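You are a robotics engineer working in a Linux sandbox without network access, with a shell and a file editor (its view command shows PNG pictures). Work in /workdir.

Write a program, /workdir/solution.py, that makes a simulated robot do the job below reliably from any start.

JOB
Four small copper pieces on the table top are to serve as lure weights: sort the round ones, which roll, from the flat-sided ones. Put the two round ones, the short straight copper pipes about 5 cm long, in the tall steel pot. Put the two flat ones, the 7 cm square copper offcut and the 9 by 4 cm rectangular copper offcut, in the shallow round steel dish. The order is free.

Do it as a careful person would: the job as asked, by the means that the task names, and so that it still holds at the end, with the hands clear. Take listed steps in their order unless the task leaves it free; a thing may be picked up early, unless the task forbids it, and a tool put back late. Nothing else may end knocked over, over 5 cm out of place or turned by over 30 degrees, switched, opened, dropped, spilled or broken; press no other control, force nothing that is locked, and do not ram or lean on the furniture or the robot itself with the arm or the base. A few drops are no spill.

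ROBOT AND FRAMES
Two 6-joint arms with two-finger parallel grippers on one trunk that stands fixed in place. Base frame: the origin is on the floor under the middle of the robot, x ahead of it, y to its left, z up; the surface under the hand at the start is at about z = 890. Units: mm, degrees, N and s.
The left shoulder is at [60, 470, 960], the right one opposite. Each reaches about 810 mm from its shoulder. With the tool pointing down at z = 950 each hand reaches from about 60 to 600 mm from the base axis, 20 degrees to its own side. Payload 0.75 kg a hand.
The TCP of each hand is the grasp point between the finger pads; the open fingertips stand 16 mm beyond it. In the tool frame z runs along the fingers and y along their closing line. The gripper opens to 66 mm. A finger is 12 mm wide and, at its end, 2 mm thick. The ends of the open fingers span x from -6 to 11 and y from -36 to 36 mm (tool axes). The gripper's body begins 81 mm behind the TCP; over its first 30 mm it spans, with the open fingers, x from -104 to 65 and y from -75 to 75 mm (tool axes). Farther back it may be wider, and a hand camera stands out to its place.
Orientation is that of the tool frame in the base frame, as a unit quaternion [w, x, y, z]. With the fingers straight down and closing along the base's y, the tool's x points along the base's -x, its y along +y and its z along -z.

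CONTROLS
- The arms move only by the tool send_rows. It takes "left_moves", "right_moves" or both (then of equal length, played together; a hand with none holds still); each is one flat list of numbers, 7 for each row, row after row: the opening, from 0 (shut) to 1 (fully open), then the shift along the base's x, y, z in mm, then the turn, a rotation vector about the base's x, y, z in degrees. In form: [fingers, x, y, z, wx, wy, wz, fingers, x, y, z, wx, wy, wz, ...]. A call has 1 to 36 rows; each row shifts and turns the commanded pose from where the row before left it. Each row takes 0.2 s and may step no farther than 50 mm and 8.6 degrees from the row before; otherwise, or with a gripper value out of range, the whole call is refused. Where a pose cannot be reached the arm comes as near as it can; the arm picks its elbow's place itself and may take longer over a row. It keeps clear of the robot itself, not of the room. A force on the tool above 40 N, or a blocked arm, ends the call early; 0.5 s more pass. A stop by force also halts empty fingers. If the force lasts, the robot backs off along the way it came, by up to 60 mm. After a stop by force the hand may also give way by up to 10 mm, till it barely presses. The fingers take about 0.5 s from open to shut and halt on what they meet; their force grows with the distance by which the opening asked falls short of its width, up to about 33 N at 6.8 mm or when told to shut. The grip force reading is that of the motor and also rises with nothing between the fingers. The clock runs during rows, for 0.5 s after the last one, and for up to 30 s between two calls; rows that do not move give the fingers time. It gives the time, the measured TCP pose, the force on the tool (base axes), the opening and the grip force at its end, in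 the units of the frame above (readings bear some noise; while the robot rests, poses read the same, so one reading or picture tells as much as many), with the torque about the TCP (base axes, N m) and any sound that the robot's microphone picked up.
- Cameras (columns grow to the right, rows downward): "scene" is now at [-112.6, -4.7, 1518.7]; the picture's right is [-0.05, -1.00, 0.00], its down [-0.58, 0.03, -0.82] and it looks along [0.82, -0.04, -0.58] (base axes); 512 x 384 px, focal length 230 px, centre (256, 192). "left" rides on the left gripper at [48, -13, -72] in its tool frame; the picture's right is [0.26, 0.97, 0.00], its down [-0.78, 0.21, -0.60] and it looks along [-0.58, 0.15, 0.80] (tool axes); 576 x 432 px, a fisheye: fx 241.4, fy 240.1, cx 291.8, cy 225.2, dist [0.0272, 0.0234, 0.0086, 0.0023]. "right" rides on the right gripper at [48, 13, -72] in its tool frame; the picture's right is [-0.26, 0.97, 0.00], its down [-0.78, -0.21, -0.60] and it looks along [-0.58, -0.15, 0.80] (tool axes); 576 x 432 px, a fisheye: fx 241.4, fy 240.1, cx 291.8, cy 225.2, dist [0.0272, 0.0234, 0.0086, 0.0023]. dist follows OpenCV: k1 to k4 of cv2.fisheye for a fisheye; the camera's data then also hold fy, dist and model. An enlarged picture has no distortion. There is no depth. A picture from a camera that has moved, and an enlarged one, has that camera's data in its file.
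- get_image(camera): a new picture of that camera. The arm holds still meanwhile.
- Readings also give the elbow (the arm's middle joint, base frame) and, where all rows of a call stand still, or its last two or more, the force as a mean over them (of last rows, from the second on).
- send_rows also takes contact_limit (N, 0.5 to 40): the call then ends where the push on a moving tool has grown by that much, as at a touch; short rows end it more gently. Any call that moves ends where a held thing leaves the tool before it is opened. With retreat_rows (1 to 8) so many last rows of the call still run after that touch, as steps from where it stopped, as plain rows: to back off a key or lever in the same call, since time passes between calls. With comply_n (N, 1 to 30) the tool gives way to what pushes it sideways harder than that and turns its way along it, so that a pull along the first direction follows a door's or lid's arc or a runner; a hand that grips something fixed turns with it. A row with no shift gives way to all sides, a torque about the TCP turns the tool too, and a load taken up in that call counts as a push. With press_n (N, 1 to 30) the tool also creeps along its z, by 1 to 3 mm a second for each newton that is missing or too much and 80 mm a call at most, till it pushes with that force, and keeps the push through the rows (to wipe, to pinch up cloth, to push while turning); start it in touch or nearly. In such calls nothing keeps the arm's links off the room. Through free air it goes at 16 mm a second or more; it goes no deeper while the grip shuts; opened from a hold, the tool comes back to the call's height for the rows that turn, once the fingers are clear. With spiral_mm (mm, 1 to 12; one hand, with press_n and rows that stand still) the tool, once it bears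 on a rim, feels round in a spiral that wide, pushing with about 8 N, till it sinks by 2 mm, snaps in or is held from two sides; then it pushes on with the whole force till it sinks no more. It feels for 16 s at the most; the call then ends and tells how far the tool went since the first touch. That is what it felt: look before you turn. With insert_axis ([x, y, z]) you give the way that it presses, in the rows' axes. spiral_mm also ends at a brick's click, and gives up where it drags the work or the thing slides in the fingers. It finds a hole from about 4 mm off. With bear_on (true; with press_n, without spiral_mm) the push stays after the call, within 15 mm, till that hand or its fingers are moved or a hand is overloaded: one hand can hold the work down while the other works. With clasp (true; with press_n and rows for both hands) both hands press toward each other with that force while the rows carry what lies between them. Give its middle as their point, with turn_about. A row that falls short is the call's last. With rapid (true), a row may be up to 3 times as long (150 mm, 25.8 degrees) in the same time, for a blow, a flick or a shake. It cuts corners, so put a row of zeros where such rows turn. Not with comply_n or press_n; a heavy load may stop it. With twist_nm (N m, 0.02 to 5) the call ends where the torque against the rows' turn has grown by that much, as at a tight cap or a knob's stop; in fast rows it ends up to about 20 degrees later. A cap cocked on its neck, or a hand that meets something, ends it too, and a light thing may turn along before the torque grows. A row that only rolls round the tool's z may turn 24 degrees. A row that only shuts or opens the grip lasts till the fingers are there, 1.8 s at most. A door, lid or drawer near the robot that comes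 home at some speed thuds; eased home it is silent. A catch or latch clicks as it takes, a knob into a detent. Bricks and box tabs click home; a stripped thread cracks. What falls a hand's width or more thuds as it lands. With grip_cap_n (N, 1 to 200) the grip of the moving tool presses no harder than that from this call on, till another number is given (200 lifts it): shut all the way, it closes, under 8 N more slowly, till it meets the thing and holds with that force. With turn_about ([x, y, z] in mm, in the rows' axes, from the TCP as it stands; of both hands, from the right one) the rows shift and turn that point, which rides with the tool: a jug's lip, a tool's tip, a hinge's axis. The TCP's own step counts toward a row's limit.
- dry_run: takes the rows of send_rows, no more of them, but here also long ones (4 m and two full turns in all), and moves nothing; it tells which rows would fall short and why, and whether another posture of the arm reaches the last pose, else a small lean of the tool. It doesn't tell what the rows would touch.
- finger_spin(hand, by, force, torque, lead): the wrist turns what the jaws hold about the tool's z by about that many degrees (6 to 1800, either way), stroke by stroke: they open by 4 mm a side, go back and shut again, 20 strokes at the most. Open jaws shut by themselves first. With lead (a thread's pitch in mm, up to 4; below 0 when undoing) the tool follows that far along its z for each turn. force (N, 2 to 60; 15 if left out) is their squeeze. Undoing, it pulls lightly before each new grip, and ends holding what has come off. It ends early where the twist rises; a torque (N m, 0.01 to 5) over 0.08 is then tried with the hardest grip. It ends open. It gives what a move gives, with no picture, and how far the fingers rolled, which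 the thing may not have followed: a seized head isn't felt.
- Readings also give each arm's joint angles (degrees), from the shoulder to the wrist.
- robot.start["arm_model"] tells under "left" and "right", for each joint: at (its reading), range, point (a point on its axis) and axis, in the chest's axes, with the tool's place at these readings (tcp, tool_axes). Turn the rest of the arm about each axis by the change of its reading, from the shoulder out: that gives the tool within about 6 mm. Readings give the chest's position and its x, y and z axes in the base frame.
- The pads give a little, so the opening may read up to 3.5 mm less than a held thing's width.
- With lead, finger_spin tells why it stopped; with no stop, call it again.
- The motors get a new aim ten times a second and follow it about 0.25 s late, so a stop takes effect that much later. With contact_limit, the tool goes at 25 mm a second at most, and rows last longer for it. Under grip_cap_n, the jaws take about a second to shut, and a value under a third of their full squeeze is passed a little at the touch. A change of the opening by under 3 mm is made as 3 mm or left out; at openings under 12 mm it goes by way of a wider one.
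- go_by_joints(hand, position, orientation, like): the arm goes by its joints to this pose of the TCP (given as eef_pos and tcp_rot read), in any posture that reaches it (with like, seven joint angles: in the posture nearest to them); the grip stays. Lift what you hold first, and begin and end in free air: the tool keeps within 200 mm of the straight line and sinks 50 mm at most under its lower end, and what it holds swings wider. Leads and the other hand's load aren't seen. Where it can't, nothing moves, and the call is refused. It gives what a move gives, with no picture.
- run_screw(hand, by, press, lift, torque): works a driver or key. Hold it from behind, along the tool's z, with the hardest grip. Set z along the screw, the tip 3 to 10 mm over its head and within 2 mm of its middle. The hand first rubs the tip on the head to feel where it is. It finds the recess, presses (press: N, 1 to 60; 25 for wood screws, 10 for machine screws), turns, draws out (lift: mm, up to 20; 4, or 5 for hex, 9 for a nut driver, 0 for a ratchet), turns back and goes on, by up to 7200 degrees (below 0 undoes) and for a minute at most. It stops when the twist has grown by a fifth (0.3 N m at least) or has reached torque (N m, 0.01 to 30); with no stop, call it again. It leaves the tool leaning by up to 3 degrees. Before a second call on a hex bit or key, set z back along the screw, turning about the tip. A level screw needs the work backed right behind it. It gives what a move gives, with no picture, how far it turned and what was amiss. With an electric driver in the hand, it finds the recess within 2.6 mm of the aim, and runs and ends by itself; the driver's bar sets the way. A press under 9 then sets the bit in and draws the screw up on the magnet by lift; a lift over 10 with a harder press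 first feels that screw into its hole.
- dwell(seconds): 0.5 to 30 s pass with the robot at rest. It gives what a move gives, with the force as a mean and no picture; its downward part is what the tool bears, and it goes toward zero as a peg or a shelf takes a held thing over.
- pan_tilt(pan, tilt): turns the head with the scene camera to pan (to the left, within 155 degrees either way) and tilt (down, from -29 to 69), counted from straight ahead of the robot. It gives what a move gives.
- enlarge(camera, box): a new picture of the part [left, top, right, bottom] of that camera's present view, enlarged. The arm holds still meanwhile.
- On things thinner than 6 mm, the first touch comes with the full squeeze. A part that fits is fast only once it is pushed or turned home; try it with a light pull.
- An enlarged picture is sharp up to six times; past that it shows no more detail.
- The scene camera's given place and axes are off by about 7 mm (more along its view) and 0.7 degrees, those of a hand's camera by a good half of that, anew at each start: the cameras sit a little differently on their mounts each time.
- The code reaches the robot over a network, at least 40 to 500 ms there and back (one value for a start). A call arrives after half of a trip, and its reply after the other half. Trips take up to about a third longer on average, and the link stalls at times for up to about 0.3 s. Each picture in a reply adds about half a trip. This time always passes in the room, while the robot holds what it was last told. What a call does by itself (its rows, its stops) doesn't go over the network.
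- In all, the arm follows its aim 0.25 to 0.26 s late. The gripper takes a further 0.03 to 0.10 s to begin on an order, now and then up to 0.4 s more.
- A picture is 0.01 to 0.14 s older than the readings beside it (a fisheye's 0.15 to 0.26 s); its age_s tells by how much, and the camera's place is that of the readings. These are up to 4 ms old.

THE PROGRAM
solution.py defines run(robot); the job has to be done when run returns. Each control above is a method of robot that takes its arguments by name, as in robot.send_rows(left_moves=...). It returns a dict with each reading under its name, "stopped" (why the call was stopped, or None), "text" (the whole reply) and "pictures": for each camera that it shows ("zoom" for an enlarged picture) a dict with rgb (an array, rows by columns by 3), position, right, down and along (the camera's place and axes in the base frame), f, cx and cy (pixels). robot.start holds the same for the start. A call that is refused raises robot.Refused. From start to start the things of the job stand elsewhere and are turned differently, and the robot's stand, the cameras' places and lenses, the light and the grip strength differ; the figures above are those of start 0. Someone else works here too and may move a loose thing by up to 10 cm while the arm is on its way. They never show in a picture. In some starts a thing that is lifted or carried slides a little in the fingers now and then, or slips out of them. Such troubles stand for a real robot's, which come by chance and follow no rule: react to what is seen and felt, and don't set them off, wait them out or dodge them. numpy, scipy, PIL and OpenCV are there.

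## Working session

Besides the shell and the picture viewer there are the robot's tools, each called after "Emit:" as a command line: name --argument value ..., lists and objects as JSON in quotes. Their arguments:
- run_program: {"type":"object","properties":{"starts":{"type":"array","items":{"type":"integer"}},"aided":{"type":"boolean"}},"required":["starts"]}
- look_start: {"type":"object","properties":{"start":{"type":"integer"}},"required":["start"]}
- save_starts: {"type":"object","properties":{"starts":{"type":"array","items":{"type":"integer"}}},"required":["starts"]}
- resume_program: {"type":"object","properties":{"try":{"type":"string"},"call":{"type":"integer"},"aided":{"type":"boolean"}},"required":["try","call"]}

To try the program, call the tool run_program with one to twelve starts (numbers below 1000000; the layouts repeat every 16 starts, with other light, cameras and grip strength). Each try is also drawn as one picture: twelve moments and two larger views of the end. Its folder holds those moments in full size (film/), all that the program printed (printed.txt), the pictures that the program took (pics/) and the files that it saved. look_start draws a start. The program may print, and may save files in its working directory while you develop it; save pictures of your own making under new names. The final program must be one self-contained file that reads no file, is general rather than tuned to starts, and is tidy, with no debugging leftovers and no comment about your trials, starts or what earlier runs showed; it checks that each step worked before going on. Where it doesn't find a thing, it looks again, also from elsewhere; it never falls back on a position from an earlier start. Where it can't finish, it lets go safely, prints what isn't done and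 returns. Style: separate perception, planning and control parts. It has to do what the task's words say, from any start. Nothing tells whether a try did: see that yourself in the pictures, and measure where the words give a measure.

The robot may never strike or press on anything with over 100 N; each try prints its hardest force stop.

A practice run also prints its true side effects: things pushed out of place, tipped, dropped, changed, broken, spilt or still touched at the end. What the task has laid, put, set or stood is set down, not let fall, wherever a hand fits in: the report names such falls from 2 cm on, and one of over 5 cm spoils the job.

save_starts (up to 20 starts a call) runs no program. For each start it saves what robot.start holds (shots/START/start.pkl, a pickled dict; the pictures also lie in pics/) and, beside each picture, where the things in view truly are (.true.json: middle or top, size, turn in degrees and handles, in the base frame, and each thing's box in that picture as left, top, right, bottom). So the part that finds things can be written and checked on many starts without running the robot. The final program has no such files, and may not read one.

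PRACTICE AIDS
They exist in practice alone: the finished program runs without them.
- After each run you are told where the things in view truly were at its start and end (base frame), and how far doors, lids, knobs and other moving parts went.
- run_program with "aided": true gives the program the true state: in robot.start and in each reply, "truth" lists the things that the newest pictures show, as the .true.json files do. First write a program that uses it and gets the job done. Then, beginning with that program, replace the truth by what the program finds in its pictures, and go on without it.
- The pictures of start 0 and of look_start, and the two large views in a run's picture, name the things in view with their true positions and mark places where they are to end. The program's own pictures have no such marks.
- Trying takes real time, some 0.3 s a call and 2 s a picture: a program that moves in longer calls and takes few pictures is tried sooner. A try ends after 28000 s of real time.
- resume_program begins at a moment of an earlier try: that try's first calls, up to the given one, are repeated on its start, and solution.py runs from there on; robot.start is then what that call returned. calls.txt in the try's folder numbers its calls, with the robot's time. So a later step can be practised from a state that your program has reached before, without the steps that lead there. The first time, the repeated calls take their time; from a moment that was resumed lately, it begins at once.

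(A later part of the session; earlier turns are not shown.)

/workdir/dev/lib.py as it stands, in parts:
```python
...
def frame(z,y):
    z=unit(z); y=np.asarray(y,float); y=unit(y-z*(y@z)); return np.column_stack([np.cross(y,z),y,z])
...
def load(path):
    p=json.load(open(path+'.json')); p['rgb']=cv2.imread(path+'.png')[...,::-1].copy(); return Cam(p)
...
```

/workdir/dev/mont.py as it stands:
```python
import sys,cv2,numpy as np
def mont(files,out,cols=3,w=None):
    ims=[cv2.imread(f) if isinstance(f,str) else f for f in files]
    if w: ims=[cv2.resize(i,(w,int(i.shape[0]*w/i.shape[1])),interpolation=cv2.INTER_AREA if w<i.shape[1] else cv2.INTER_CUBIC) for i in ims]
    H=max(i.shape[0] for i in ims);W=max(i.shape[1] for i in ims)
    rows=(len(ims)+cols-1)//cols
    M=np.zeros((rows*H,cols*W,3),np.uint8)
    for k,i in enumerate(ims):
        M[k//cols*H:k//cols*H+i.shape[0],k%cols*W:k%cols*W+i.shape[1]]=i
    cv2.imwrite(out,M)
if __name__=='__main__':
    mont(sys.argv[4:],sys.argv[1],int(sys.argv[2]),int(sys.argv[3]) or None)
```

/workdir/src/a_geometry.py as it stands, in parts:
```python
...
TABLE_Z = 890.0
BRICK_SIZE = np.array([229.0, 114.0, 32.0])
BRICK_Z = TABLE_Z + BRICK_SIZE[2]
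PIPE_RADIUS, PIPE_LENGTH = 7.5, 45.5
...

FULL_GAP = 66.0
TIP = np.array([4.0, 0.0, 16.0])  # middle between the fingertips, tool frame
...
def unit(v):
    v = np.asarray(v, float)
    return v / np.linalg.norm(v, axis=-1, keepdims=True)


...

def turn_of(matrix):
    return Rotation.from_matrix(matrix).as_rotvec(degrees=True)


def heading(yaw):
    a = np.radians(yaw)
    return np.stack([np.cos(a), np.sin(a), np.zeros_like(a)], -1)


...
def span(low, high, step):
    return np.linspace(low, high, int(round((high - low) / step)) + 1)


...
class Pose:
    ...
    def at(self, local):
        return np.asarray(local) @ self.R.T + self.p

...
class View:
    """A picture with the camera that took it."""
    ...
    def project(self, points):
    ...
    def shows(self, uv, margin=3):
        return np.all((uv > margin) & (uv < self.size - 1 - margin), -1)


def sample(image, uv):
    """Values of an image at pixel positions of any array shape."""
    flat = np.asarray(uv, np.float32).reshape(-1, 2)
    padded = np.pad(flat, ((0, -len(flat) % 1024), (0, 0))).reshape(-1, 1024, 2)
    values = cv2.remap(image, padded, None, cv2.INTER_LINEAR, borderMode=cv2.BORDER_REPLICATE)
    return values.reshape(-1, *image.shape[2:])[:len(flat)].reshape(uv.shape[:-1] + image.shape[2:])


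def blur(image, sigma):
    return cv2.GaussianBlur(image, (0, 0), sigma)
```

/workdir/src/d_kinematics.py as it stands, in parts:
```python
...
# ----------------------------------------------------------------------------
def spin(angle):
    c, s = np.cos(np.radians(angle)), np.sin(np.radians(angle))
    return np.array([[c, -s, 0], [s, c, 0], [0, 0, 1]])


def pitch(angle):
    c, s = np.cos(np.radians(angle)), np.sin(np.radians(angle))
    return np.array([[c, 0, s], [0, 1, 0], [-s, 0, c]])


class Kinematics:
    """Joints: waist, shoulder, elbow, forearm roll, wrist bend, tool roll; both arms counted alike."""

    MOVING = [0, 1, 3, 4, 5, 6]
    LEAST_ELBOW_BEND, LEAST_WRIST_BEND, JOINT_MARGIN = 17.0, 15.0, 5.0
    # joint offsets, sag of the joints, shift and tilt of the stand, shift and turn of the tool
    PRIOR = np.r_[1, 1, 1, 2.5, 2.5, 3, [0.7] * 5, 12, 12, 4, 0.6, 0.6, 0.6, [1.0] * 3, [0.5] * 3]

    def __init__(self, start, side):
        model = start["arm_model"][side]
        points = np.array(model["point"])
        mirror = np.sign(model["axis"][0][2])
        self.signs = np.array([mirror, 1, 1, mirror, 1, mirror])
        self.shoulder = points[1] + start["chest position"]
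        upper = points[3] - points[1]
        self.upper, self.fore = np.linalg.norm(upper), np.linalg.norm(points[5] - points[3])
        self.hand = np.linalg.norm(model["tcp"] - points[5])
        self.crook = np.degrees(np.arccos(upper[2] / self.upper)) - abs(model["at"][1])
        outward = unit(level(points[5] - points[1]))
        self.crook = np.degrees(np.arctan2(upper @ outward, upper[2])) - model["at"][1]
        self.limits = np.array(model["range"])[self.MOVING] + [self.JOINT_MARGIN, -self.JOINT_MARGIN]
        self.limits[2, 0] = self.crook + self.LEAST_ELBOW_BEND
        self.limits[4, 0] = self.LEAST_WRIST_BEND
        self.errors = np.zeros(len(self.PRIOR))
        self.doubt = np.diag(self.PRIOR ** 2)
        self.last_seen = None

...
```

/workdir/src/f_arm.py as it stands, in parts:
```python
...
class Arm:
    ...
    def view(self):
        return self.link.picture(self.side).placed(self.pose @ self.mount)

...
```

Emit:
run_program --starts '[19,25,28,29,30,31]' --aided true

```text
start 19: the program ran to its end; ended at 6 s after 8 calls; force stops 0; side effects: none; picture: runs/010_start19/film.png
truly, at the start (base frame, mm): short copper pipe middle [302.0, 73.0, 930.0], turned -19.0 degrees; steel quench pot middle [538.0, -54.0, 948.0], turned 23.0 degrees; short copper pipe middle [341.0, -90.0, 930.0], turned 114.0 degrees; copper offcut middle [335.0, -82.0, 922.0], turned -156.0 degrees; dish top [380.0, -232.0, 904.0], turned -90.0 degrees; copper offcut middle [312.0, 72.0, 922.0], turned -19.0 degrees; steel parts dish middle [380.0, -232.0, 911.0], turned -90.0 degrees; firebrick middle [340.0, -12.0, 906.0], turned -90.0 degrees; first bend of the curved copper strip middle [553.0, 372.0, 890.0], turned to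 0.0 degrees (shut 0.0, open 70.0); second bend of the curved copper strip middle [554.0, 327.0, 890.0], turned to 0.0 degrees (shut 0.0, open 70.0); wooden mallet middle [360.0, -452.0, 920.0], turned -86.0 degrees; third bend of the curved copper strip middle [558.0, 281.0, 890.0], turned to 0.0 degrees (shut 0.0, open 70.0)
truly, at the end (base frame, mm): short copper pipe middle [302.0, 73.0, 930.0], turned -19.0 degrees; steel quench pot middle [538.0, -54.0, 948.0], turned 23.0 degrees; short copper pipe middle [341.0, -90.0, 930.0], turned 114.0 degrees; copper offcut middle [335.0, -82.0, 922.0], turned -156.0 degrees; dish top [380.0, -232.0, 904.0], turned -90.0 degrees; copper offcut middle [312.0, 72.0, 922.0], turned -19.0 degrees; wooden mallet middle [360.0, -452.0, 920.0], turned -86.0 degrees; steel parts dish middle [380.0, -232.0, 911.0], turned -90.0 degrees; first bend of the curved copper strip middle [553.0, 372.0, 890.0], turned to 0.0 degrees (shut 0.0, open 70.0); second bend of the curved copper strip middle [554.0, 327.0, 890.0], turned to 0.0 degrees (shut 0.0, open 70.0); third bend of the curved copper strip middle [558.0, 281.0, 890.0], turned to 0.0 degrees (shut 0.0, open 70.0); curved copper strip middle [564.0, 235.0, 890.0], turned -90.0 degrees; fourth bend of the curved copper strip middle [574.0, 192.0, 890.0], turned to 0.0 degrees (shut 0.0, open 70.0); red igniter button middle [653.0, -652.0, 1233.0], slid to -0.0 (shut 0.0, open 4.0); fifth bend of the curved copper strip middle [586.0, 148.0, 890.0], turned to 0.0 degrees (shut 0.0, open 70.0)
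truly, parts that move: first bend of the curved copper strip turns from 0 (shut) to 70 (open) degrees: 0 at the start, 0 to 0 on the way, 0 at the end; second bend of the curved copper strip turns from 0 (shut) to 70 (open) degrees: 0 at the start, 0 to 0 on the way, 0 at the end; third bend of the curved copper strip turns from 0 (shut) to 70 (open) degrees: 0 at the start, 0 to 0 on the way, 0 at the end; fourth bend of the curved copper strip turns from 0 (shut) to 70 (open) degrees: 0 at the start, 0 to 0 on the way, 0 at the end; fifth bend of the curved copper strip turns from 0 (shut) to 70 (open) degrees: 0 at the start, 0 to 0 on the way, 0 at the end; red igniter button slides from 0 (shut) to 4 (open) mm: -0 at the start, -0 to -0 on the way, -0 at the end

start 25: the program ran to its end; ended at 8 s after 8 calls; force stops 0; side effects: none; picture: runs/010_start25/film.png
truly, at the start (base frame, mm): short copper pipe middle [324.0, 20.0, 930.0], turned 52.0 degrees; steel quench pot middle [556.0, -24.0, 948.0], turned -55.0 degrees; short copper pipe middle [320.0, -70.0, 930.0], turned 127.0 degrees; copper offcut middle [312.0, -63.0, 922.0], turned -143.0 degrees; dish top [380.0, -231.0, 904.0], turned -90.0 degrees; copper offcut middle [328.0, 29.0, 922.0], turned 52.0 degrees; steel parts dish middle [380.0, -231.0, 911.0], turned -90.0 degrees; firebrick middle [340.0, -11.0, 906.0], turned -90.0 degrees; first bend of the curved copper strip middle [553.0, 372.0, 890.0], turned to 0.0 degrees (shut 0.0, open 70.0); second bend of the curved copper strip middle [554.0, 327.0, 890.0], turned to 0.0 degrees (shut 0.0, open 70.0); third bend of the curved copper strip middle [558.0, 281.0, 890.0], turned to 0.0 degrees (shut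 0.0, open 70.0); wooden mallet middle [360.0, -451.0, 920.0], turned -86.0 degrees
truly, at the end (base frame, mm): short copper pipe middle [324.0, 20.0, 930.0], turned 52.0 degrees; steel quench pot middle [556.0, -24.0, 948.0], turned -55.0 degrees; short copper pipe middle [320.0, -70.0, 930.0], turned 127.0 degrees; copper offcut middle [312.0, -63.0, 922.0], turned -143.0 degrees; dish top [380.0, -231.0, 904.0], turned -90.0 degrees; copper offcut middle [328.0, 29.0, 922.0], turned 52.0 degrees; wooden mallet middle [360.0, -451.0, 920.0], turned -86.0 degrees; steel parts dish middle [380.0, -231.0, 911.0], turned -90.0 degrees; first bend of the curved copper strip middle [553.0, 372.0, 890.0], turned to 0.0 degrees (shut 0.0, open 70.0); second bend of the curved copper strip middle [554.0, 327.0, 890.0], turned to 0.0 degrees (shut 0.0, open 70.0); third bend of the curved copper strip middle [558.0, 281.0, 890.0], turned to 0.0 degrees (shut 0.0, open 70.0); curved copper strip middle [564.0, 236.0, 890.0], turned -90.0 degrees; fourth bend of the curved copper strip middle [574.0, 192.0, 890.0], turned to 0.0 degrees (shut 0.0, open 70.0); fifth bend of the curved copper strip middle [586.0, 148.0, 890.0], turned to 0.0 degrees (shut 0.0, open 70.0)
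truly, parts that move: first bend of the curved copper strip turns from 0 (shut) to 70 (open) degrees: 0 at the start, 0 to 0 on the way, 0 at the end; second bend of the curved copper strip turns from 0 (shut) to 70 (open) degrees: 0 at the start, 0 to 0 on the way, 0 at the end; third bend of the curved copper strip turns from 0 (shut) to 70 (open) degrees: 0 at the start, 0 to 0 on the way, 0 at the end; fourth bend of the curved copper strip turns from 0 (shut) to 70 (open) degrees: 0 at the start, 0 to 0 on the way, 0 at the end; fifth bend of the curved copper strip turns from 0 (shut) to 70 (open) degrees: 0 at the start, 0 to 0 on the way, 0 at the end

start 28: the program ran to its end; ended at 6 s after 8 calls; force stops 0; side effects: none; picture: runs/010_start28/film.png
truly, at the start (base frame, mm): short copper pipe middle [323.0, 174.0, 930.0], turned -72.0 degrees; steel quench pot middle [587.0, -11.0, 948.0], turned 50.0 degrees; short copper pipe middle [331.0, 57.0, 930.0], turned 65.0 degrees; copper offcut middle [333.0, 67.0, 922.0], turned 155.0 degrees; dish top [380.0, -132.0, 904.0], turned -90.0 degrees; copper offcut middle [328.0, 165.0, 922.0], turned -72.0 degrees; wooden mallet middle [360.0, -352.0, 920.0], turned -86.0 degrees; firebrick middle [340.0, 88.0, 906.0], turned -90.0 degrees; propane torch middle [655.0, -557.0, 1071.0], turned -160.0 degrees; fourth bend of the curved copper strip middle [574.0, 292.0, 890.0], turned to 0.0 degrees (shut 0.0, open 70.0); fifth bend of the curved copper strip middle [586.0, 248.0, 890.0], turned to 0.0 degrees (shut 0.0, open 70.0); curved copper strip middle [564.0, 336.0, 890.0], turned -90.0 degrees; sixth bend of the curved copper strip middle [600.0, 205.0, 890.0],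 turned to 0.0 degrees (shut 0.0, open 70.0); steel parts dish middle [380.0, -132.0, 911.0], turned -90.0 degrees; third bend of the curved copper strip middle [558.0, 381.0, 890.0], turned to 0.0 degrees (shut 0.0, open 70.0)
truly, at the end (base frame, mm): short copper pipe middle [323.0, 174.0, 930.0], turned -72.0 degrees; steel quench pot middle [587.0, -11.0, 948.0], turned 50.0 degrees; short copper pipe middle [331.0, 57.0, 930.0], turned 65.0 degrees; copper offcut middle [333.0, 67.0, 922.0], turned 155.0 degrees; dish top [380.0, -132.0, 904.0], turned -90.0 degrees; copper offcut middle [328.0, 165.0, 922.0], turned -72.0 degrees; wooden mallet middle [360.0, -352.0, 920.0], turned -86.0 degrees; second bend of the curved copper strip middle [554.0, 427.0, 890.0], turned to 0.0 degrees (shut 0.0, open 70.0); third bend of the curved copper strip middle [558.0, 381.0, 890.0], turned to 0.0 degrees (shut 0.0, open 70.0); first bend of the curved copper strip middle [553.0, 472.0, 890.0], turned to 0.0 degrees (shut 0.0, open 70.0); curved copper strip middle [564.0, 336.0, 890.0], turned -90.0 degrees; steel parts dish middle [380.0, -132.0, 911.0], turned -90.0 degrees; fourth bend of the curved copper strip middle [574.0, 292.0, 890.0], turned to 0.0 degrees (shut 0.0, open 70.0); firebrick middle [340.0, 88.0, 906.0], turned -90.0 degrees; red igniter button middle [653.0, -552.0, 1233.0], slid to -0.0 (shut 0.0, open 4.0); fifth bend of the curved copper strip middle [586.0, 248.0, 890.0], turned to 0.0 degrees (shut 0.0, open 70.0)
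truly, parts that move: fourth bend of the curved copper strip turns from 0 (shut) to 70 (open) degrees: 0 at the start, 0 to 0 on the way, 0 at the end; fifth bend of the curved copper strip turns from 0 (shut) to 70 (open) degrees: 0 at the start, 0 to 0 on the way, 0 at the end; sixth bend of the curved copper strip turns from 0 (shut) to 70 (open) degrees: 0 at the start, 0 to 0 on the way, 0 at the end; third bend of the curved copper strip turns from 0 (shut) to 70 (open) degrees: 0 at the start, 0 to 0 on the way, 0 at the end; second bend of the curved copper strip turns from 0 (shut) to 70 (open) degrees: 0 at the start, 0 to 0 on the way, 0 at the end; first bend of the curved copper strip turns from 0 (shut) to 70 (open) degrees: 0 at the start, 0 to 0 on the way, 0 at the end; red igniter button slides from 0 (shut) to 4 (open) mm: -0 at the start, -0 to -0 on the way, -0 at the end

start 29: the program ran to its end; ended at 7 s after 8 calls; force stops 0; side effects: none; picture: runs/010_start29/film.png
truly, at the start (base frame, mm): short copper pipe middle [413.0, 87.0, 930.0], turned -41.0 degrees; steel quench pot middle [594.0, 13.0, 948.0], turned 179.0 degrees; short copper pipe middle [433.0, -17.0, 930.0], turned 119.0 degrees; copper offcut middle [426.0, -9.0, 922.0], turned -151.0 degrees; dish top [480.0, -145.0, 904.0], turned -90.0 degrees; copper offcut middle [422.0, 82.0, 922.0], turned -41.0 degrees; steel parts dish middle [480.0, -145.0, 911.0], turned -90.0 degrees; firebrick middle [440.0, 75.0, 906.0], turned -90.0 degrees
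truly, at the end (base frame, mm): short copper pipe middle [413.0, 87.0, 930.0], turned -41.0 degrees; steel quench pot middle [594.0, 13.0, 948.0], turned 179.0 degrees; short copper pipe middle [433.0, -17.0, 930.0], turned 119.0 degrees; copper offcut middle [426.0, -9.0, 922.0], turned -151.0 degrees; dish top [480.0, -145.0, 904.0], turned -90.0 degrees; copper offcut middle [422.0, 82.0, 922.0], turned -41.0 degrees; wooden mallet middle [460.0, -365.0, 920.0], turned -86.0 degrees; steel parts dish middle [480.0, -145.0, 911.0], turned -90.0 degrees; firebrick middle [440.0, 75.0, 906.0], turned -90.0 degrees; first bend of the curved copper strip middle [653.0, 372.0, 890.0], turned to 0.0 degrees (shut 0.0, open 70.0); second bend of the curved copper strip middle [654.0, 327.0, 890.0], turned to 0.0 degrees (shut 0.0, open 70.0); third bend of the curved copper strip middle [658.0, 281.0, 890.0], turned to 0.0 degrees (shut 0.0, open 70.0)
truly, parts that move: first bend of the curved copper strip turns from 0 (shut) to 70 (open) degrees: 0 at the start, 0 to 0 on the way, 0 at the end; second bend of the curved copper strip turns from 0 (shut) to 70 (open) degrees: 0 at the start, 0 to 0 on the way, 0 at the end; third bend of the curved copper strip turns from 0 (shut) to 70 (open) degrees: 0 at the start, 0 to 0 on the way, 0 at the end

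start 30: the program crashed; ended at 5 s after 4 calls; force stops 0; side effects: none; picture: runs/010_start30/film.png
truly, at the start (base frame, mm): short copper pipe middle [351.0, 92.0, 930.0], turned -9.0 degrees; steel quench pot middle [623.0, -25.0, 948.0], turned 73.0 degrees; short copper pipe middle [362.0, -8.0, 930.0], turned -65.0 degrees; copper offcut middle [368.0, -16.0, 922.0], turned 25.0 degrees; dish top [430.0, -148.0, 904.0], turned -90.0 degrees; copper offcut middle [361.0, 93.0, 922.0], turned -9.0 degrees; wooden mallet middle [410.0, -368.0, 920.0], turned -86.0 degrees; firebrick middle [390.0, 72.0, 906.0], turned -90.0 degrees; steel parts dish middle [430.0, -148.0, 911.0], turned -90.0 degrees
truly, at the end (base frame, mm): short copper pipe middle [351.0, 92.0, 930.0], turned -9.0 degrees; steel quench pot middle [623.0, -25.0, 948.0], turned 73.0 degrees; short copper pipe middle [362.0, -8.0, 930.0], turned -65.0 degrees; copper offcut middle [368.0, -16.0, 922.0], turned 25.0 degrees; dish top [430.0, -148.0, 904.0], turned -90.0 degrees; copper offcut middle [361.0, 93.0, 922.0], turned -9.0 degrees; wooden mallet middle [410.0, -368.0, 920.0], turned -86.0 degrees; steel parts dish middle [430.0, -148.0, 911.0], turned -90.0 degrees; first bend of the curved copper strip middle [603.0, 372.0, 890.0], turned to 0.0 degrees (shut 0.0, open 70.0); second bend of the curved copper strip middle [604.0, 327.0, 890.0], turned to 0.0 degrees (shut 0.0, open 70.0); third bend of the curved copper strip middle [608.0, 281.0, 890.0], turned to 0.0 degrees (shut 0.0, open 70.0); firebrick middle [390.0, 72.0, 906.0], turned -90.0 degrees; curved copper strip middle [614.0, 236.0, 890.0], turned -90.0 degrees
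truly, parts that move: first bend of the curved copper strip turns from 0 (shut) to 70 (open) degrees: 0 at the start, 0 to 0 on the way, 0 at the end; second bend of the curved copper strip turns from 0 (shut) to 70 (open) degrees: 0 at the start, 0 to 0 on the way, 0 at the end; third bend of the curved copper strip turns from 0 (shut) to 70 (open) degrees: 0 at the start, 0 to 0 on the way, 0 at the end
Traceback (most recent call last):
  File "solution.py", line 11, in run
    P=np.array(D['truth'][n]['centre'],float); P[2]={'brick':922,'dish':915,'pot':960}[k]
               ~~~~~~~~~~^^^
KeyError: 'firebrick'

start 31: the program ran to its end; ended at 6 s after 8 calls; force stops 0; side effects: none; picture: runs/010_start31/film.png
truly, at the start (base frame, mm): short copper pipe middle [258.0, 118.0, 930.0], turned -28.0 degrees; steel quench pot middle [465.0, 123.0, 948.0], turned -99.0 degrees; short copper pipe middle [261.0, -40.0, 930.0], turned 85.0 degrees; copper offcut middle [260.0, -30.0, 922.0], turned 175.0 degrees; dish top [308.0, -180.0, 904.0], turned -90.0 degrees; copper offcut middle [268.0, 115.0, 922.0], turned -28.0 degrees; wooden mallet middle [288.0, -400.0, 920.0], turned -86.0 degrees; first bend of the curved copper strip middle [553.0, 372.0, 890.0], turned to 0.0 degrees (shut 0.0, open 70.0); steel parts dish middle [308.0, -180.0, 911.0], turned -90.0 degrees; second bend of the curved copper strip middle [554.0, 327.0, 890.0], turned to 0.0 degrees (shut 0.0, open 70.0); red igniter button middle [653.0, -652.0, 1233.0], slid to -0.0 (shut 0.0, open 4.0); third bend of the curved copper strip middle [558.0, 281.0, 890.0], turned to 0.0 degrees (shut 0.0, open 70.0); curved copper strip middle [564.0, 236.0, 890.0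], turned -90.0 degrees; propane torch middle [655.0, -657.0, 1071.0], turned -160.0 degrees
truly, at the end (base frame, mm): short copper pipe middle [258.0, 118.0, 930.0], turned -28.0 degrees; steel quench pot middle [465.0, 123.0, 948.0], turned -99.0 degrees; short copper pipe middle [261.0, -40.0, 930.0], turned 85.0 degrees; copper offcut middle [260.0, -30.0, 922.0], turned 175.0 degrees; dish top [308.0, -180.0, 904.0], turned -90.0 degrees; copper offcut middle [268.0, 115.0, 922.0], turned -28.0 degrees; wooden mallet middle [288.0, -400.0, 920.0], turned -86.0 degrees; steel parts dish middle [308.0, -180.0, 911.0], turned -90.0 degrees; first bend of the curved copper strip middle [553.0, 372.0, 890.0], turned to 0.0 degrees (shut 0.0, open 70.0); second bend of the curved copper strip middle [554.0, 327.0, 890.0], turned to 0.0 degrees (shut 0.0, open 70.0); third bend of the curved copper strip middle [558.0, 281.0, 890.0], turned to 0.0 degrees (shut 0.0, open 70.0); curved copper strip middle [564.0, 236.0, 890.0], turned -90.0 degrees; firebrick middle [268.0, 40.0, 906.0], turned -90.0 degrees
truly, parts that move: first bend of the curved copper strip turns from 0 (shut) to 70 (open) degrees: 0 at the start, 0 to 0 on the way, 0 at the end; second bend of the curved copper strip turns from 0 (shut) to 70 (open) degrees: 0 at the start, 0 to 0 on the way, 0 at the end; red igniter button slides from 0 (shut) to 4 (open) mm: -0 at the start, -0 to -0 on the way, -0 at the end; third bend of the curved copper strip turns from 0 (shut) to 70 (open) degrees: 0 at the start, 0 to 0 on the way, 0 at the end
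```

```bash
cd /workdir; python3 - <<'EOF'
import pickle,glob,cv2,numpy as np,sys,re
L=pickle.load(open('dev/layouts.pkl','rb')); L[14]['firebrick']={'centre':[390.,72.,906.],'size':[229,114,32],'yaw':-90.}
pickle.dump(L,open('dev/layouts.pkl','wb'))
print({s:[k for k in ('steel parts dish','wooden mallet') if k not in L[s]] for s in L})
import os; os.makedirs('data',exist_ok=True)
sys.path.insert(0,'dev'); from mont import mont
B=[];W=[];P=[];Q=[]
for f in sorted(glob.glob('runs/0*/D.pkl')):
    s=int(re.search(r'start(\d+)',f).group(1))
    if s<16: continue
    D=pickle.load(open(f,'rb')); D['truth']=L[s%16]; pickle.dump(D,open(f'data/{s}.pkl','wb'))
for s in range(16,32):
    if not os.path.exists(f'data/{s}.pkl'): continue
    D=pickle.load(open(f'data/{s}.pkl','rb')); g=lambda k:np.array(D[k]['rgb'],np.uint8)[...,::-1]
    B.append(g('brick')[50:340]); W.append(g('mid')); P.append(g('pot')); Q.append(g('dish'))
mont(B[:12],'dev/m0.png',3); mont(W,'dev/m1.png',4,380); mont(P[:10]+Q[:10],'dev/m2.png',5,300)
EOF
```

```text
{0: ['wooden mallet'], 1: [], 2: [], 3: [], 4: [], 5: ['wooden mallet'], 6: ['wooden mallet'], 7: [], 8: [], 9: [], 10: [], 11: [], 12: [], 13: [], 14: [], 15: []}
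```

View /workdir/dev/m0.png

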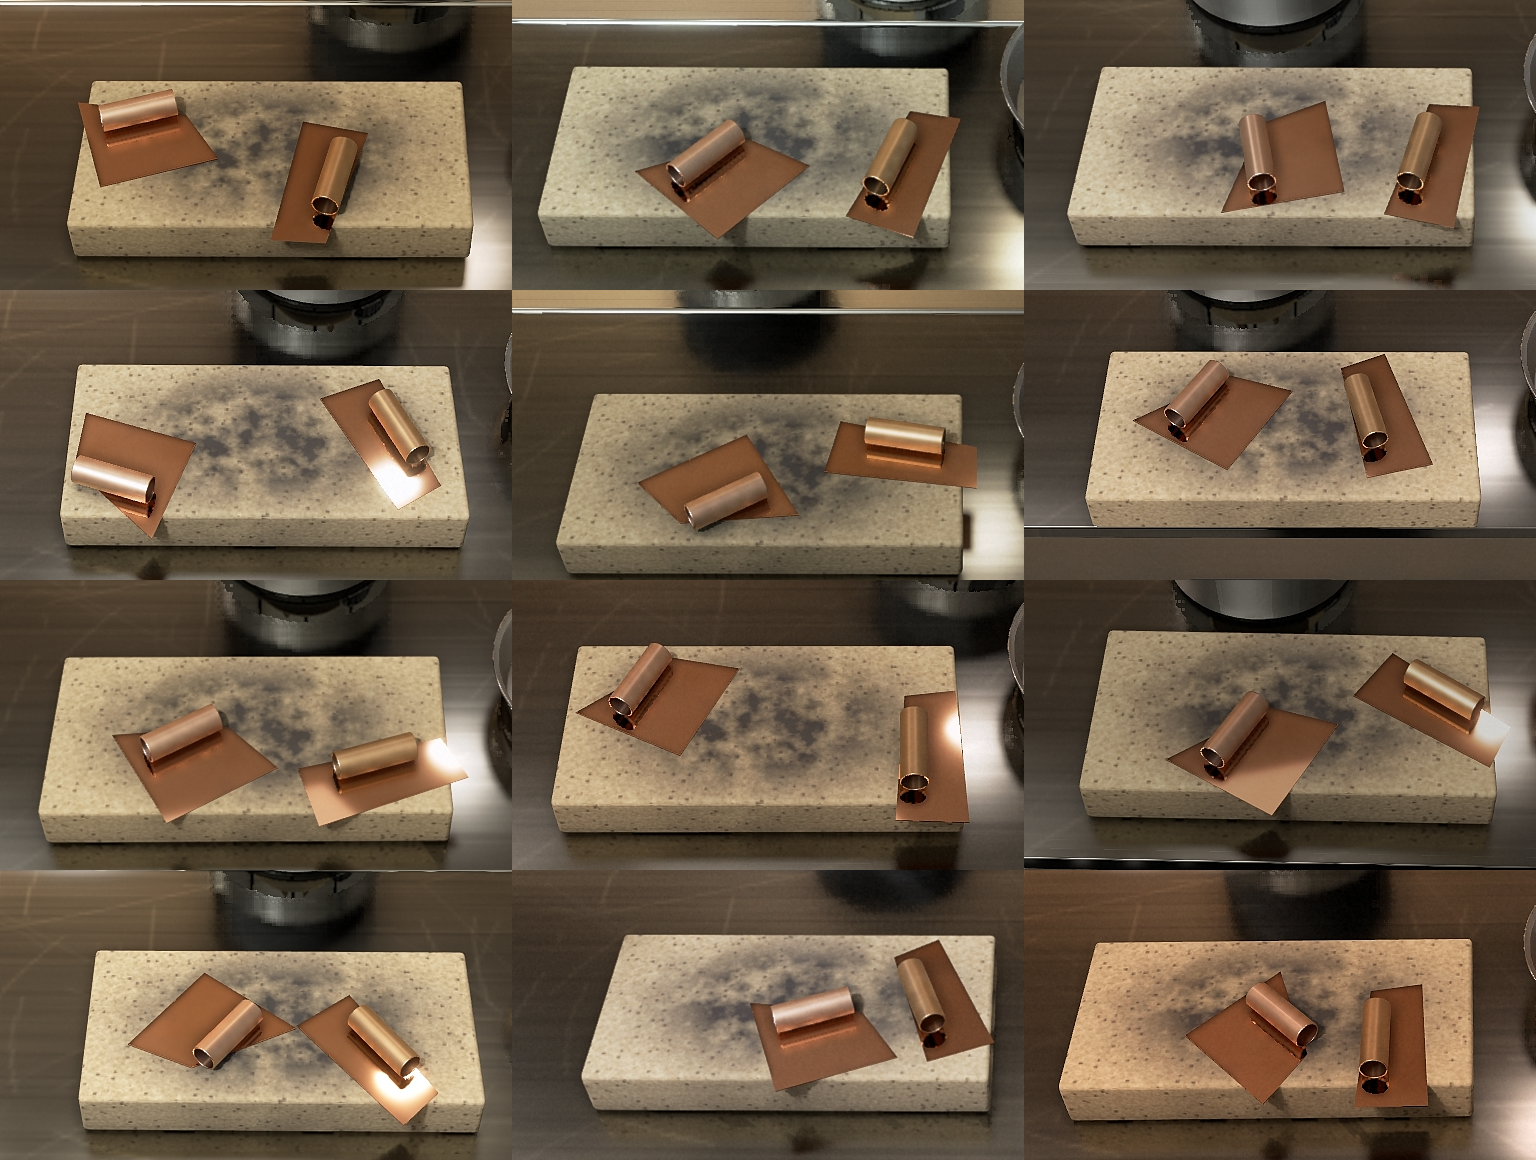

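View /workdir/dev/m1.png

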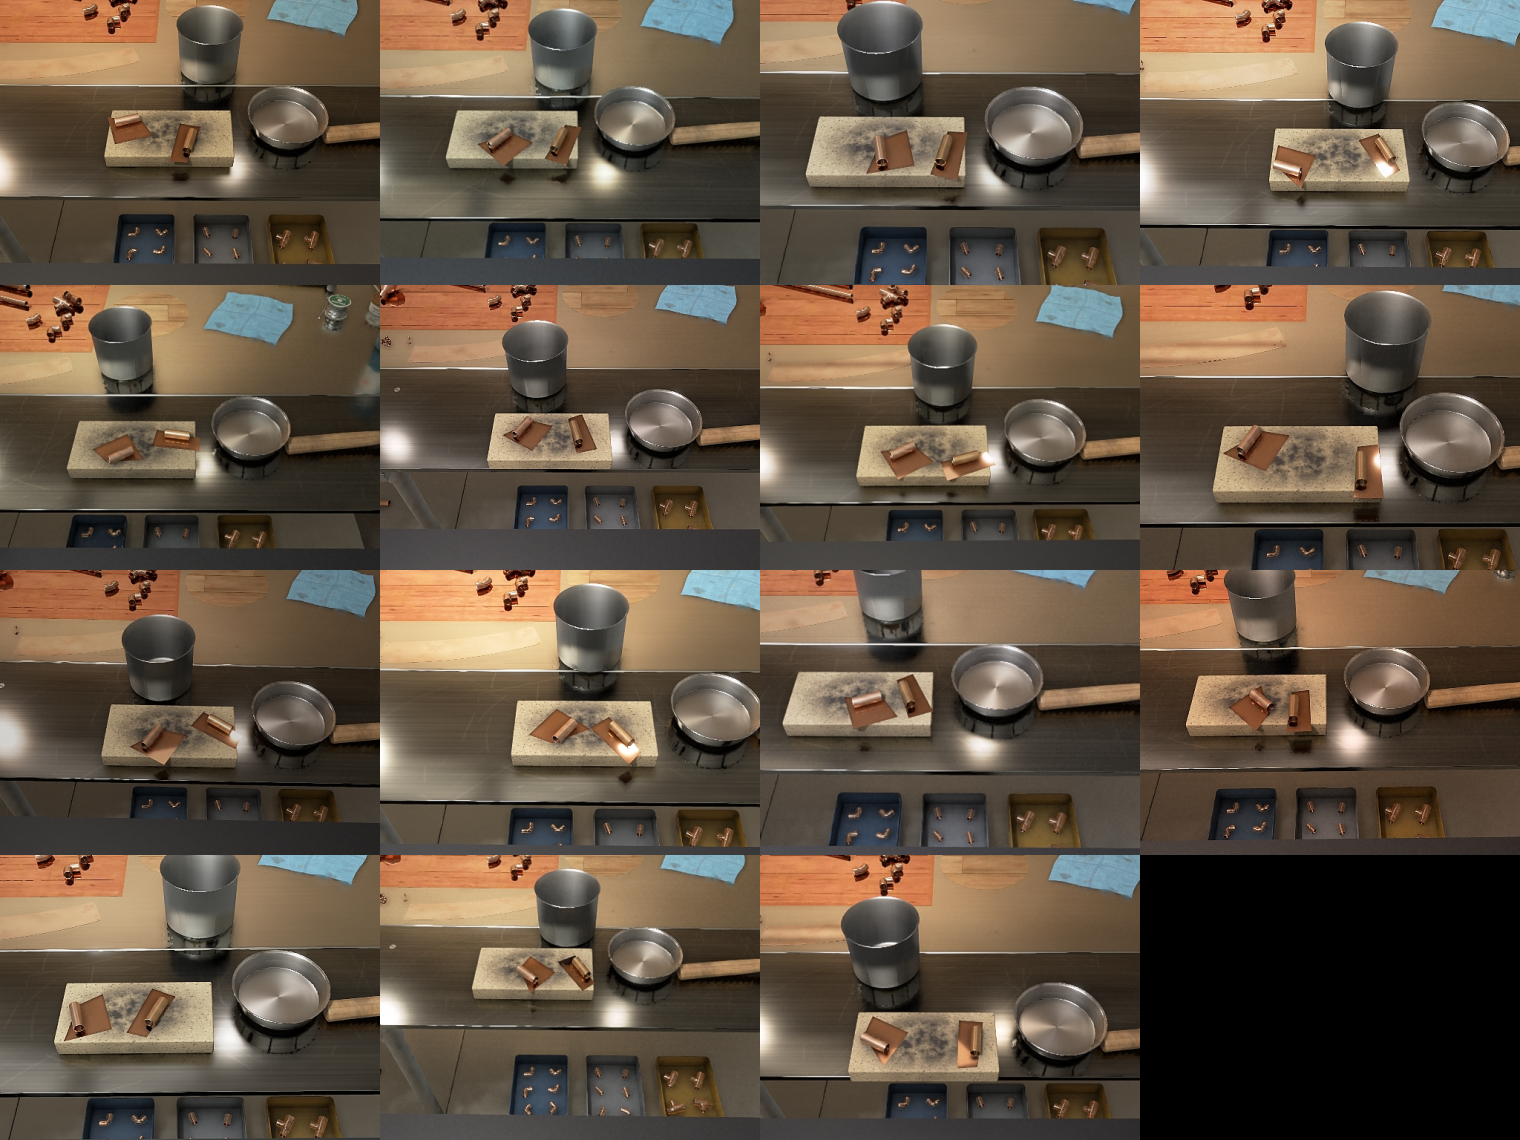

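View /workdir/dev/m2.png

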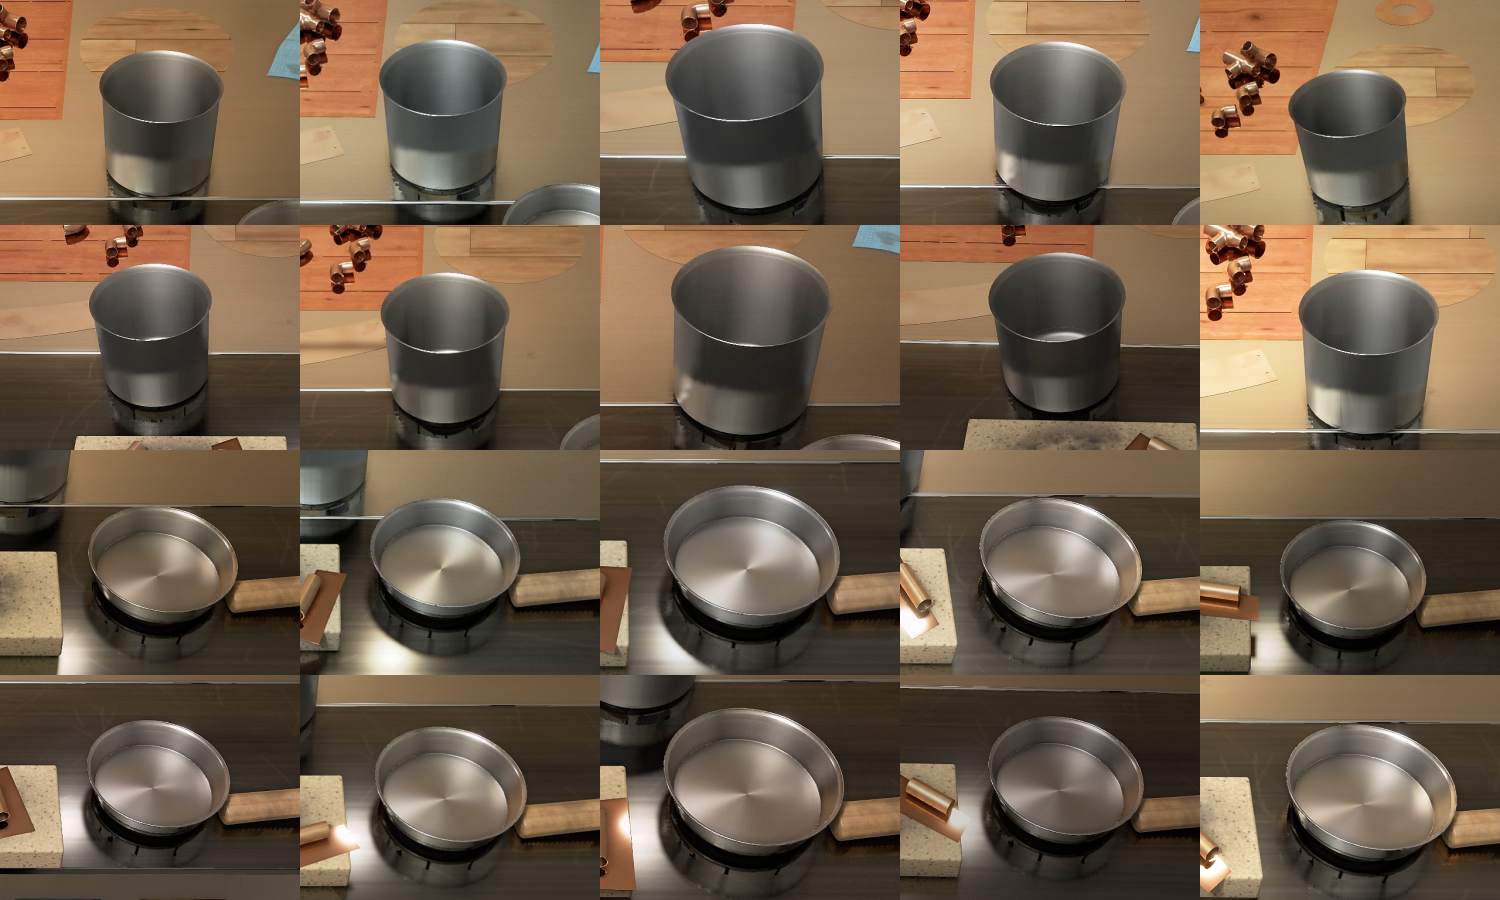

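```bash
cd /workdir; python3 - <<'EOF'
import re
s=open('src/a_geometry.py').read()
s=s.replace('''FULL_GAP = 66.0''','''

@dataclass(frozen=True)
class Vessel:
    name: str
    rim_radius: float
    wall_radius: float
    rim_z: float
    floor_z: float


POT = Vessel("pot", 69.0, 65.0, TABLE_Z + 115, TABLE_Z + 4)
DISH = Vessel("dish", 75.0, 70.0, TABLE_Z + 42, TABLE_Z + 14)

FULL_GAP = 66.0''')
s=s.replace('''def turn_of(matrix):''','''def spin(angle):
    c, s = np.cos(np.radians(angle)), np.sin(np.radians(angle))
    return np.array([[c, -s, 0], [s, c, 0], [0, 0, 1]])


def pitch(angle):
    c, s = np.cos(np.radians(angle)), np.sin(np.radians(angle))
    return np.array([[c, 0, s], [0, 1, 0], [-s, 0, c]])


def turn_of(matrix):''')
open('src/a_geometry.py','w').write(s)
k=open('src/d_kinematics.py').read()
k=k[:k.index('def spin')]+k[k.index('class Kinematics'):]
k=k.replace('''        self.crook = np.degrees(np.arccos(upper[2] / self.upper)) - abs(model["at"][1])\n''','')
open('src/d_kinematics.py','w').write(k)
EOF
cat > src/b_outlines.py <<'EOF'
# ----------------------------------------------------------------------------
# Perception: finding things of known shape by their outlines
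# ----------------------------------------------------------------------------
# A shape is a function of the eye's place in the thing's own frame. It gives the outline that is
# seen from there: an array of points, their tangents and their outward directions.
def straight_edge(middle, tangent, outward, length, step=2.0):
    points = middle + span(-length / 2 + step, length / 2 - step, step)[:, None] * tangent
    return np.array([points, np.broadcast_to(tangent, points.shape), np.broadcast_to(outward, points.shape)])


def round_edge(centre, first, second, radius, angles):
    c, s, _ = heading(angles).T[..., None]
    outward = c * first + s * second
    return np.array([centre + radius * outward, c * second - s * first, outward])


def sides(size):
    """Outward direction, tangent, distance from the middle and length of a rectangle's sides."""
    return [(sign * out, tangent, depth / 2, length) for sign in (1, -1)
            for out, tangent, depth, length in ((X, Y, size[0], size[1]), (Y, X, size[1], size[0]))]


def sheet_shape(size):
    return lambda eye: np.hstack([straight_edge(out * distance, tangent, out, length)
                                  for out, tangent, distance, length in sides(size)])


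def brick_shape(eye):
    edges = []
    for out, tangent, distance, length in sides(BRICK_SIZE):
        depth = BRICK_SIZE[2] - 1 if eye @ out > distance + 20 else 1
        edges.append(straight_edge(out * distance - Z * depth, tangent, out, length - 6, 3.0))
    return np.hstack(edges)


def pipe_shape(eye):
    facing = unit(eye * [0, 1, 1])
    across = np.cross(facing, X)
    near = X * np.copysign(PIPE_LENGTH / 2, eye[0])
    return np.hstack([straight_edge(across * PIPE_RADIUS, X, across, PIPE_LENGTH),
                      straight_edge(-across * PIPE_RADIUS, X, -across, PIPE_LENGTH),
                      with_outward(round_edge(near, facing, across, PIPE_RADIUS, span(-80, 80, 16)), -near),
                      with_outward(round_edge(near, facing, across, PIPE_RADIUS, span(100, 260, 16)), near),
                      with_outward(round_edge(-near, facing, across, PIPE_RADIUS, span(-80, 80, 16)), -near)])


def with_outward(edge, outward):
    edge[2] = unit(outward)
    return edge


def vessel_shape(vessel):
    def shape(eye):
        across = unit(np.cross(Z, eye))
        height = vessel.rim_z - TABLE_Z
        walls = [straight_edge(out * vessel.wall_radius - Z * height / 2, Z, out, height - 24, 4.0)
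                 for out in (across, -across)]
        return np.hstack([round_edge(np.zeros(3), X, Y, vessel.rim_radius, span(0, 357, 3)), *walls])
    return shape


def outline_of(shape, pose, view):
    points, tangents, outward = shape(pose.local(view.pose.p))
    return pose.at(points), tangents @ pose.R.T, outward @ pose.R.T


def tones(rgb):
    """Lightness, redness and yellowness, on a scale that a change of light only shifts."""
    return np.log(rgb + 12) @ np.array([[0.3, 2.5, 0.5], [0.5, -2.5, 0.5], [0.2, 0, -1]], np.float32)


def edge_directions(image, faint):
    """Two channels, the cosine and sine of twice the direction across each edge; zero where there is none."""
    gx, gy = (cv2.Sobel(image, cv2.CV_32F, *order, scale=1 / 8) for order in ((1, 0), (0, 1)))
    xx, yy, xy = (gx * gx).sum(-1), (gy * gy).sum(-1), (gx * gy).sum(-1)
    return np.stack([xx - yy, 2 * xy], -1) / (xx + yy + faint ** 2)[..., None]


def doubled(normals):
    return np.stack([normals[..., 0] ** 2 - normals[..., 1] ** 2, 2 * normals[..., 0] * normals[..., 1]], -1)


def search_level(view, shape, centre, half, step, yaws, count, apart):
    """The likeliest poses of a shape that lies level at the height of `centre`, within `half` of it."""
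    origin = centre - [*half, 0]
    rows, columns = (np.arange(0, 2 * h, step) for h in half[::-1])
    grid = origin + np.stack(np.broadcast_arrays(columns, rows[:, None], 0), -1)
    uv = view.project(grid)
    pixels = np.linalg.norm(view.project(centre + Y * step) - view.project(centre))
    flat = sample(blur(tones(view.rgb), max(0.4 * pixels, 0.5)), uv)
    edges = blur(edge_directions(flat, 0.05) * view.shows(uv)[..., None], 0.6).astype(np.float32)
    eye = view.pose.p - centre

    def flattened(points):
        return (eye + (points - eye) * eye[2] / (eye[2] - points[:, 2:]))[:, :2] / step

    scores = []
    for yaw in yaws:
        points, tangents, _ = shape(eye @ spin(yaw)) @ spin(yaw).T
        cells = flattened(points)
        normals = unit((flattened(points + tangents) - cells)[:, ::-1] * [1, -1] + 1e-9)
        reach = int(np.abs(cells).max()) + 2
        kernel = np.zeros((2 * reach + 1, 2 * reach + 1, 2), np.float32)
        np.add.at(kernel, tuple(np.round(cells + reach).astype(int).T[::-1]), doubled(normals) / len(cells))
        scores.append(sum(cv2.filter2D(edges[..., k], -1, kernel[..., k], borderType=cv2.BORDER_CONSTANT)
                          for k in (0, 1)))
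    best, turned = np.max(scores, 0), np.argmax(scores, 0)
    poses = []
    for _ in range(count):
        cell = np.unravel_index(best.argmax(), best.shape)
        poses.append(Pose(grid[cell], spin(yaws[turned[cell]])))
        best[np.linalg.norm(grid - grid[cell], axis=-1) < apart] = -1
    return poses


class Edges:
    """The edges in one picture, to which outlines are fitted."""

    def __init__(self, view):
        self.view = view
        self.tones = blur(tones(view.rgb), 0.8)
        self.directions = edge_directions(self.tones, 0.025).astype(np.float32)

    def nearest(self, uv, normal, reach):
        """The strongest edge within reach along each normal, and a weight for it."""
        offsets = span(-reach, reach, 0.25)[:, None, None]
        trials = uv + offsets * normal
        step = np.linalg.norm(sample(self.tones, trials + normal) - sample(self.tones, trials - normal), axis=-1)
        aligned = np.clip(np.sum(sample(self.directions, trials) * doubled(normal), -1), 0, 1)
        strength = np.sqrt(step) * aligned * (1 - 0.4 * (offsets[..., 0] / reach) ** 2)
        best = strength.argmax(0), np.arange(len(uv))
        return trials[best], aligned[best] * self.view.shows(uv)

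    def fit(self, shape, pose, reaches=(6, 3, 2)):
        """Shifts and turns a level pose onto the edges."""
        for reach in reaches:
            points, tangents, outward = outline_of(shape, pose, self.view)
            uv, normal = self.view.normals(points, tangents, outward)
            found, weight = self.nearest(uv, normal, reach)
            local = pose.local(points)

            def moved(v):
                return Pose(pose.p + [v[0], v[1], 0], spin(v[2]) @ pose.R)

            def misfit(v):
                return np.r_[np.sum((self.view.project(moved(v).at(local)) - found) * normal, -1) * weight, v / 10]

            pose = moved(least_squares(misfit, np.zeros(3), loss="cauchy", f_scale=reach / 4, max_nfev=8).x)
        return pose

    def support(self, shape, pose):
        """For each point of the outline, how well an edge runs along it, from -1 to 1."""
        uv, normal = self.view.normals(*outline_of(shape, pose, self.view))
        return np.sum(sample(self.directions, uv) * doubled(normal), -1) * self.view.shows(uv)
EOF
cat > dev/pt.py <<'EOF'
import sys,time,os; sys.path.insert(0,'/workdir/dev')
from exp import *
from mont import mont
def data():
    for f in sorted(glob.glob('/workdir/data/*.pkl'),key=lambda f:int(os.path.basename(f)[:-4])):
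        yield int(os.path.basename(f)[:-4]),pickle.load(open(f,'rb'))
def draw(view,items,img=None,k=2):
    im=cv2.resize(view.rgb.astype(np.uint8)[...,::-1],None,fx=k,fy=k,interpolation=cv2.INTER_CUBIC) if img is None else img
    for shape,pose,col in items:
        for u in view.project(outline_of(shape,pose,view)[0]): cv2.circle(im,tuple(int(v) for v in np.round((u+.5)*k-.5)),1,col,-1)
    return im
def tpose(t,z,dy=0): return Pose(np.array([*t['centre'][:2],z],float),spin(t['yaw']+dy))
if __name__=='__main__':
  for s,D in data():
    T=D['truth']; v=View(D['wide']); t0=time.time(); out=[s]
    for shape,z,yaws,n in((brick_shape,BRICK_Z,span(0,175,5),'firebrick'),(vessel_shape(POT),POT.rim_z,[0],'steel quench pot'),(vessel_shape(DISH),DISH.rim_z,[0],'steel parts dish')):
        ps=search_level(v,shape,np.array([480,0,z]),(380,520),3.,yaws,4,25); E=Edges(v)
        ps=[E.fit(shape,p,(2,1.5)) for p in ps]
        out+=[n[-4:],ps[0].p[:2]-T[n]['centre'][:2],[round(float(E.support(shape,p).mean()),2) for p in ps]]
    print(*out,round(time.time()-t0,1))
EOF
python3 dev/pt.py
```

```text
16 rick [-1.3 -7.7] [0.9, 0.66, 0.66, 0.67]  pot [-7.5 -8.7] [0.84, 0.44, 0.46, 0.76] dish [-3.7 -6.9] [0.76, 0.73, 0.46, 0.45] 0.5
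17 rick [ 7.1 12.5] [0.89, 0.67, 0.56, 0.57]  pot [11.   9.3] [0.8, 0.61, 0.76, 0.43] dish [3.6 8.8] [0.75, 0.7, 0.52, 0.47] 0.5
18 rick [6.5 2.3] [0.96, 0.72, 0.62, 0.66]  pot [7.5 1.1] [0.81, 0.57, 0.4, 0.33] dish [5.3 2.5] [0.86, 0.81, 0.55, 0.46] 0.5
19 rick [-0.2 -3.1] [0.97, 0.73, 0.63, 0.6]  pot [-1.9 -4.5] [0.86, 0.48, 0.28, 0.36] dish [-1.9 -2.7] [0.82, 0.79, 0.43, 0.43] 0.5
20 rick [-19.9  -1.5] [0.85, 0.63, 0.59, 0.58]  pot [-38.3  -7.2] [0.72, 0.39, 0.29, 0.36] dish [-24.6   3.9] [0.78, 0.71, 0.45, 0.7] 0.5
21 rick [12.4 -1.3] [0.94, 0.71, 0.78, 0.58]  pot [17.3 -1.8] [0.73, 0.53, 0.37, 0.73] dish [13.5 -5.1] [0.72, 0.65, 0.62, 0.48] 0.5
22 rick [-2.3  7. ] [0.87, 0.66, 0.74, 0.57]  pot [-6.8  5.1] [0.78, 0.46, 0.77, 0.34] dish [-1.5  5.1] [0.73, 0.71, 0.44, 0.72] 0.5
23 rick [3.3 5.3] [0.9, 0.7, 0.66, 0.61]  pot [8.6 3.9] [0.84, 0.48, 0.26, 0.16] dish [5.5 1. ] [0.75, 0.69, 0.47, 0.47] 0.5
24 rick [13.3 -3. ] [0.81, 0.75, 0.61, 0.71]  pot [19.4 -8.1] [0.79, 0.55, 0.29, 0.74] dish [ 10.1 -12.6] [0.74, 0.68, 0.42, 0.3] 0.5
25 rick [ -3.8 -13. ] [0.96, 0.71, 0.64, 0.63]  pot [-11.9 -13.9] [0.83, 0.47, 0.35, 0.76] dish [262.5 185.6] [0.82, 0.79, 0.42, 0.41] 0.5
26 rick [ 10.4 -14.2] [0.97, 0.69, 0.58, 0.57]  pot [ 15.6 -18.8] [0.79, 0.64, 0.48, 0.72] dish [  9.  -15.9] [0.75, 0.74, 0.48, 0.45] 0.5
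27 rick [5.4 5.2] [0.93, 0.68, 0.63, 0.58]  pot [8.9 6.3] [0.79, 0.55, 0.41, 0.32] dish [10.1  2.1] [0.74, 0.7, 0.52, 0.52] 0.5
28 rick [ 2.6 -7.7] [0.95, 0.68, 0.67, 0.61]  pot [ 6.6 -6.1] [0.85, 0.48, 0.78, 0.59] dish [ 5.8 -8.6] [0.8, 0.71, 0.45, 0.44] 0.4
29 rick [-3.8 -5.3] [0.92, 0.74, 0.6, 0.54]  pot [-7.7 -9.5] [0.75, 0.49, 0.69, 0.34] dish [-7.8 -8.4] [0.7, 0.67, 0.48, 0.49] 0.5
31 rick [0.9 0.9] [0.95, 0.66, 0.63, 0.58]  pot [0.3 0.6] [0.81, 0.59, 0.33, 0.31] dish [ 1.9 -4.4] [0.75, 0.74, 0.4, 0.35] 0.5
```

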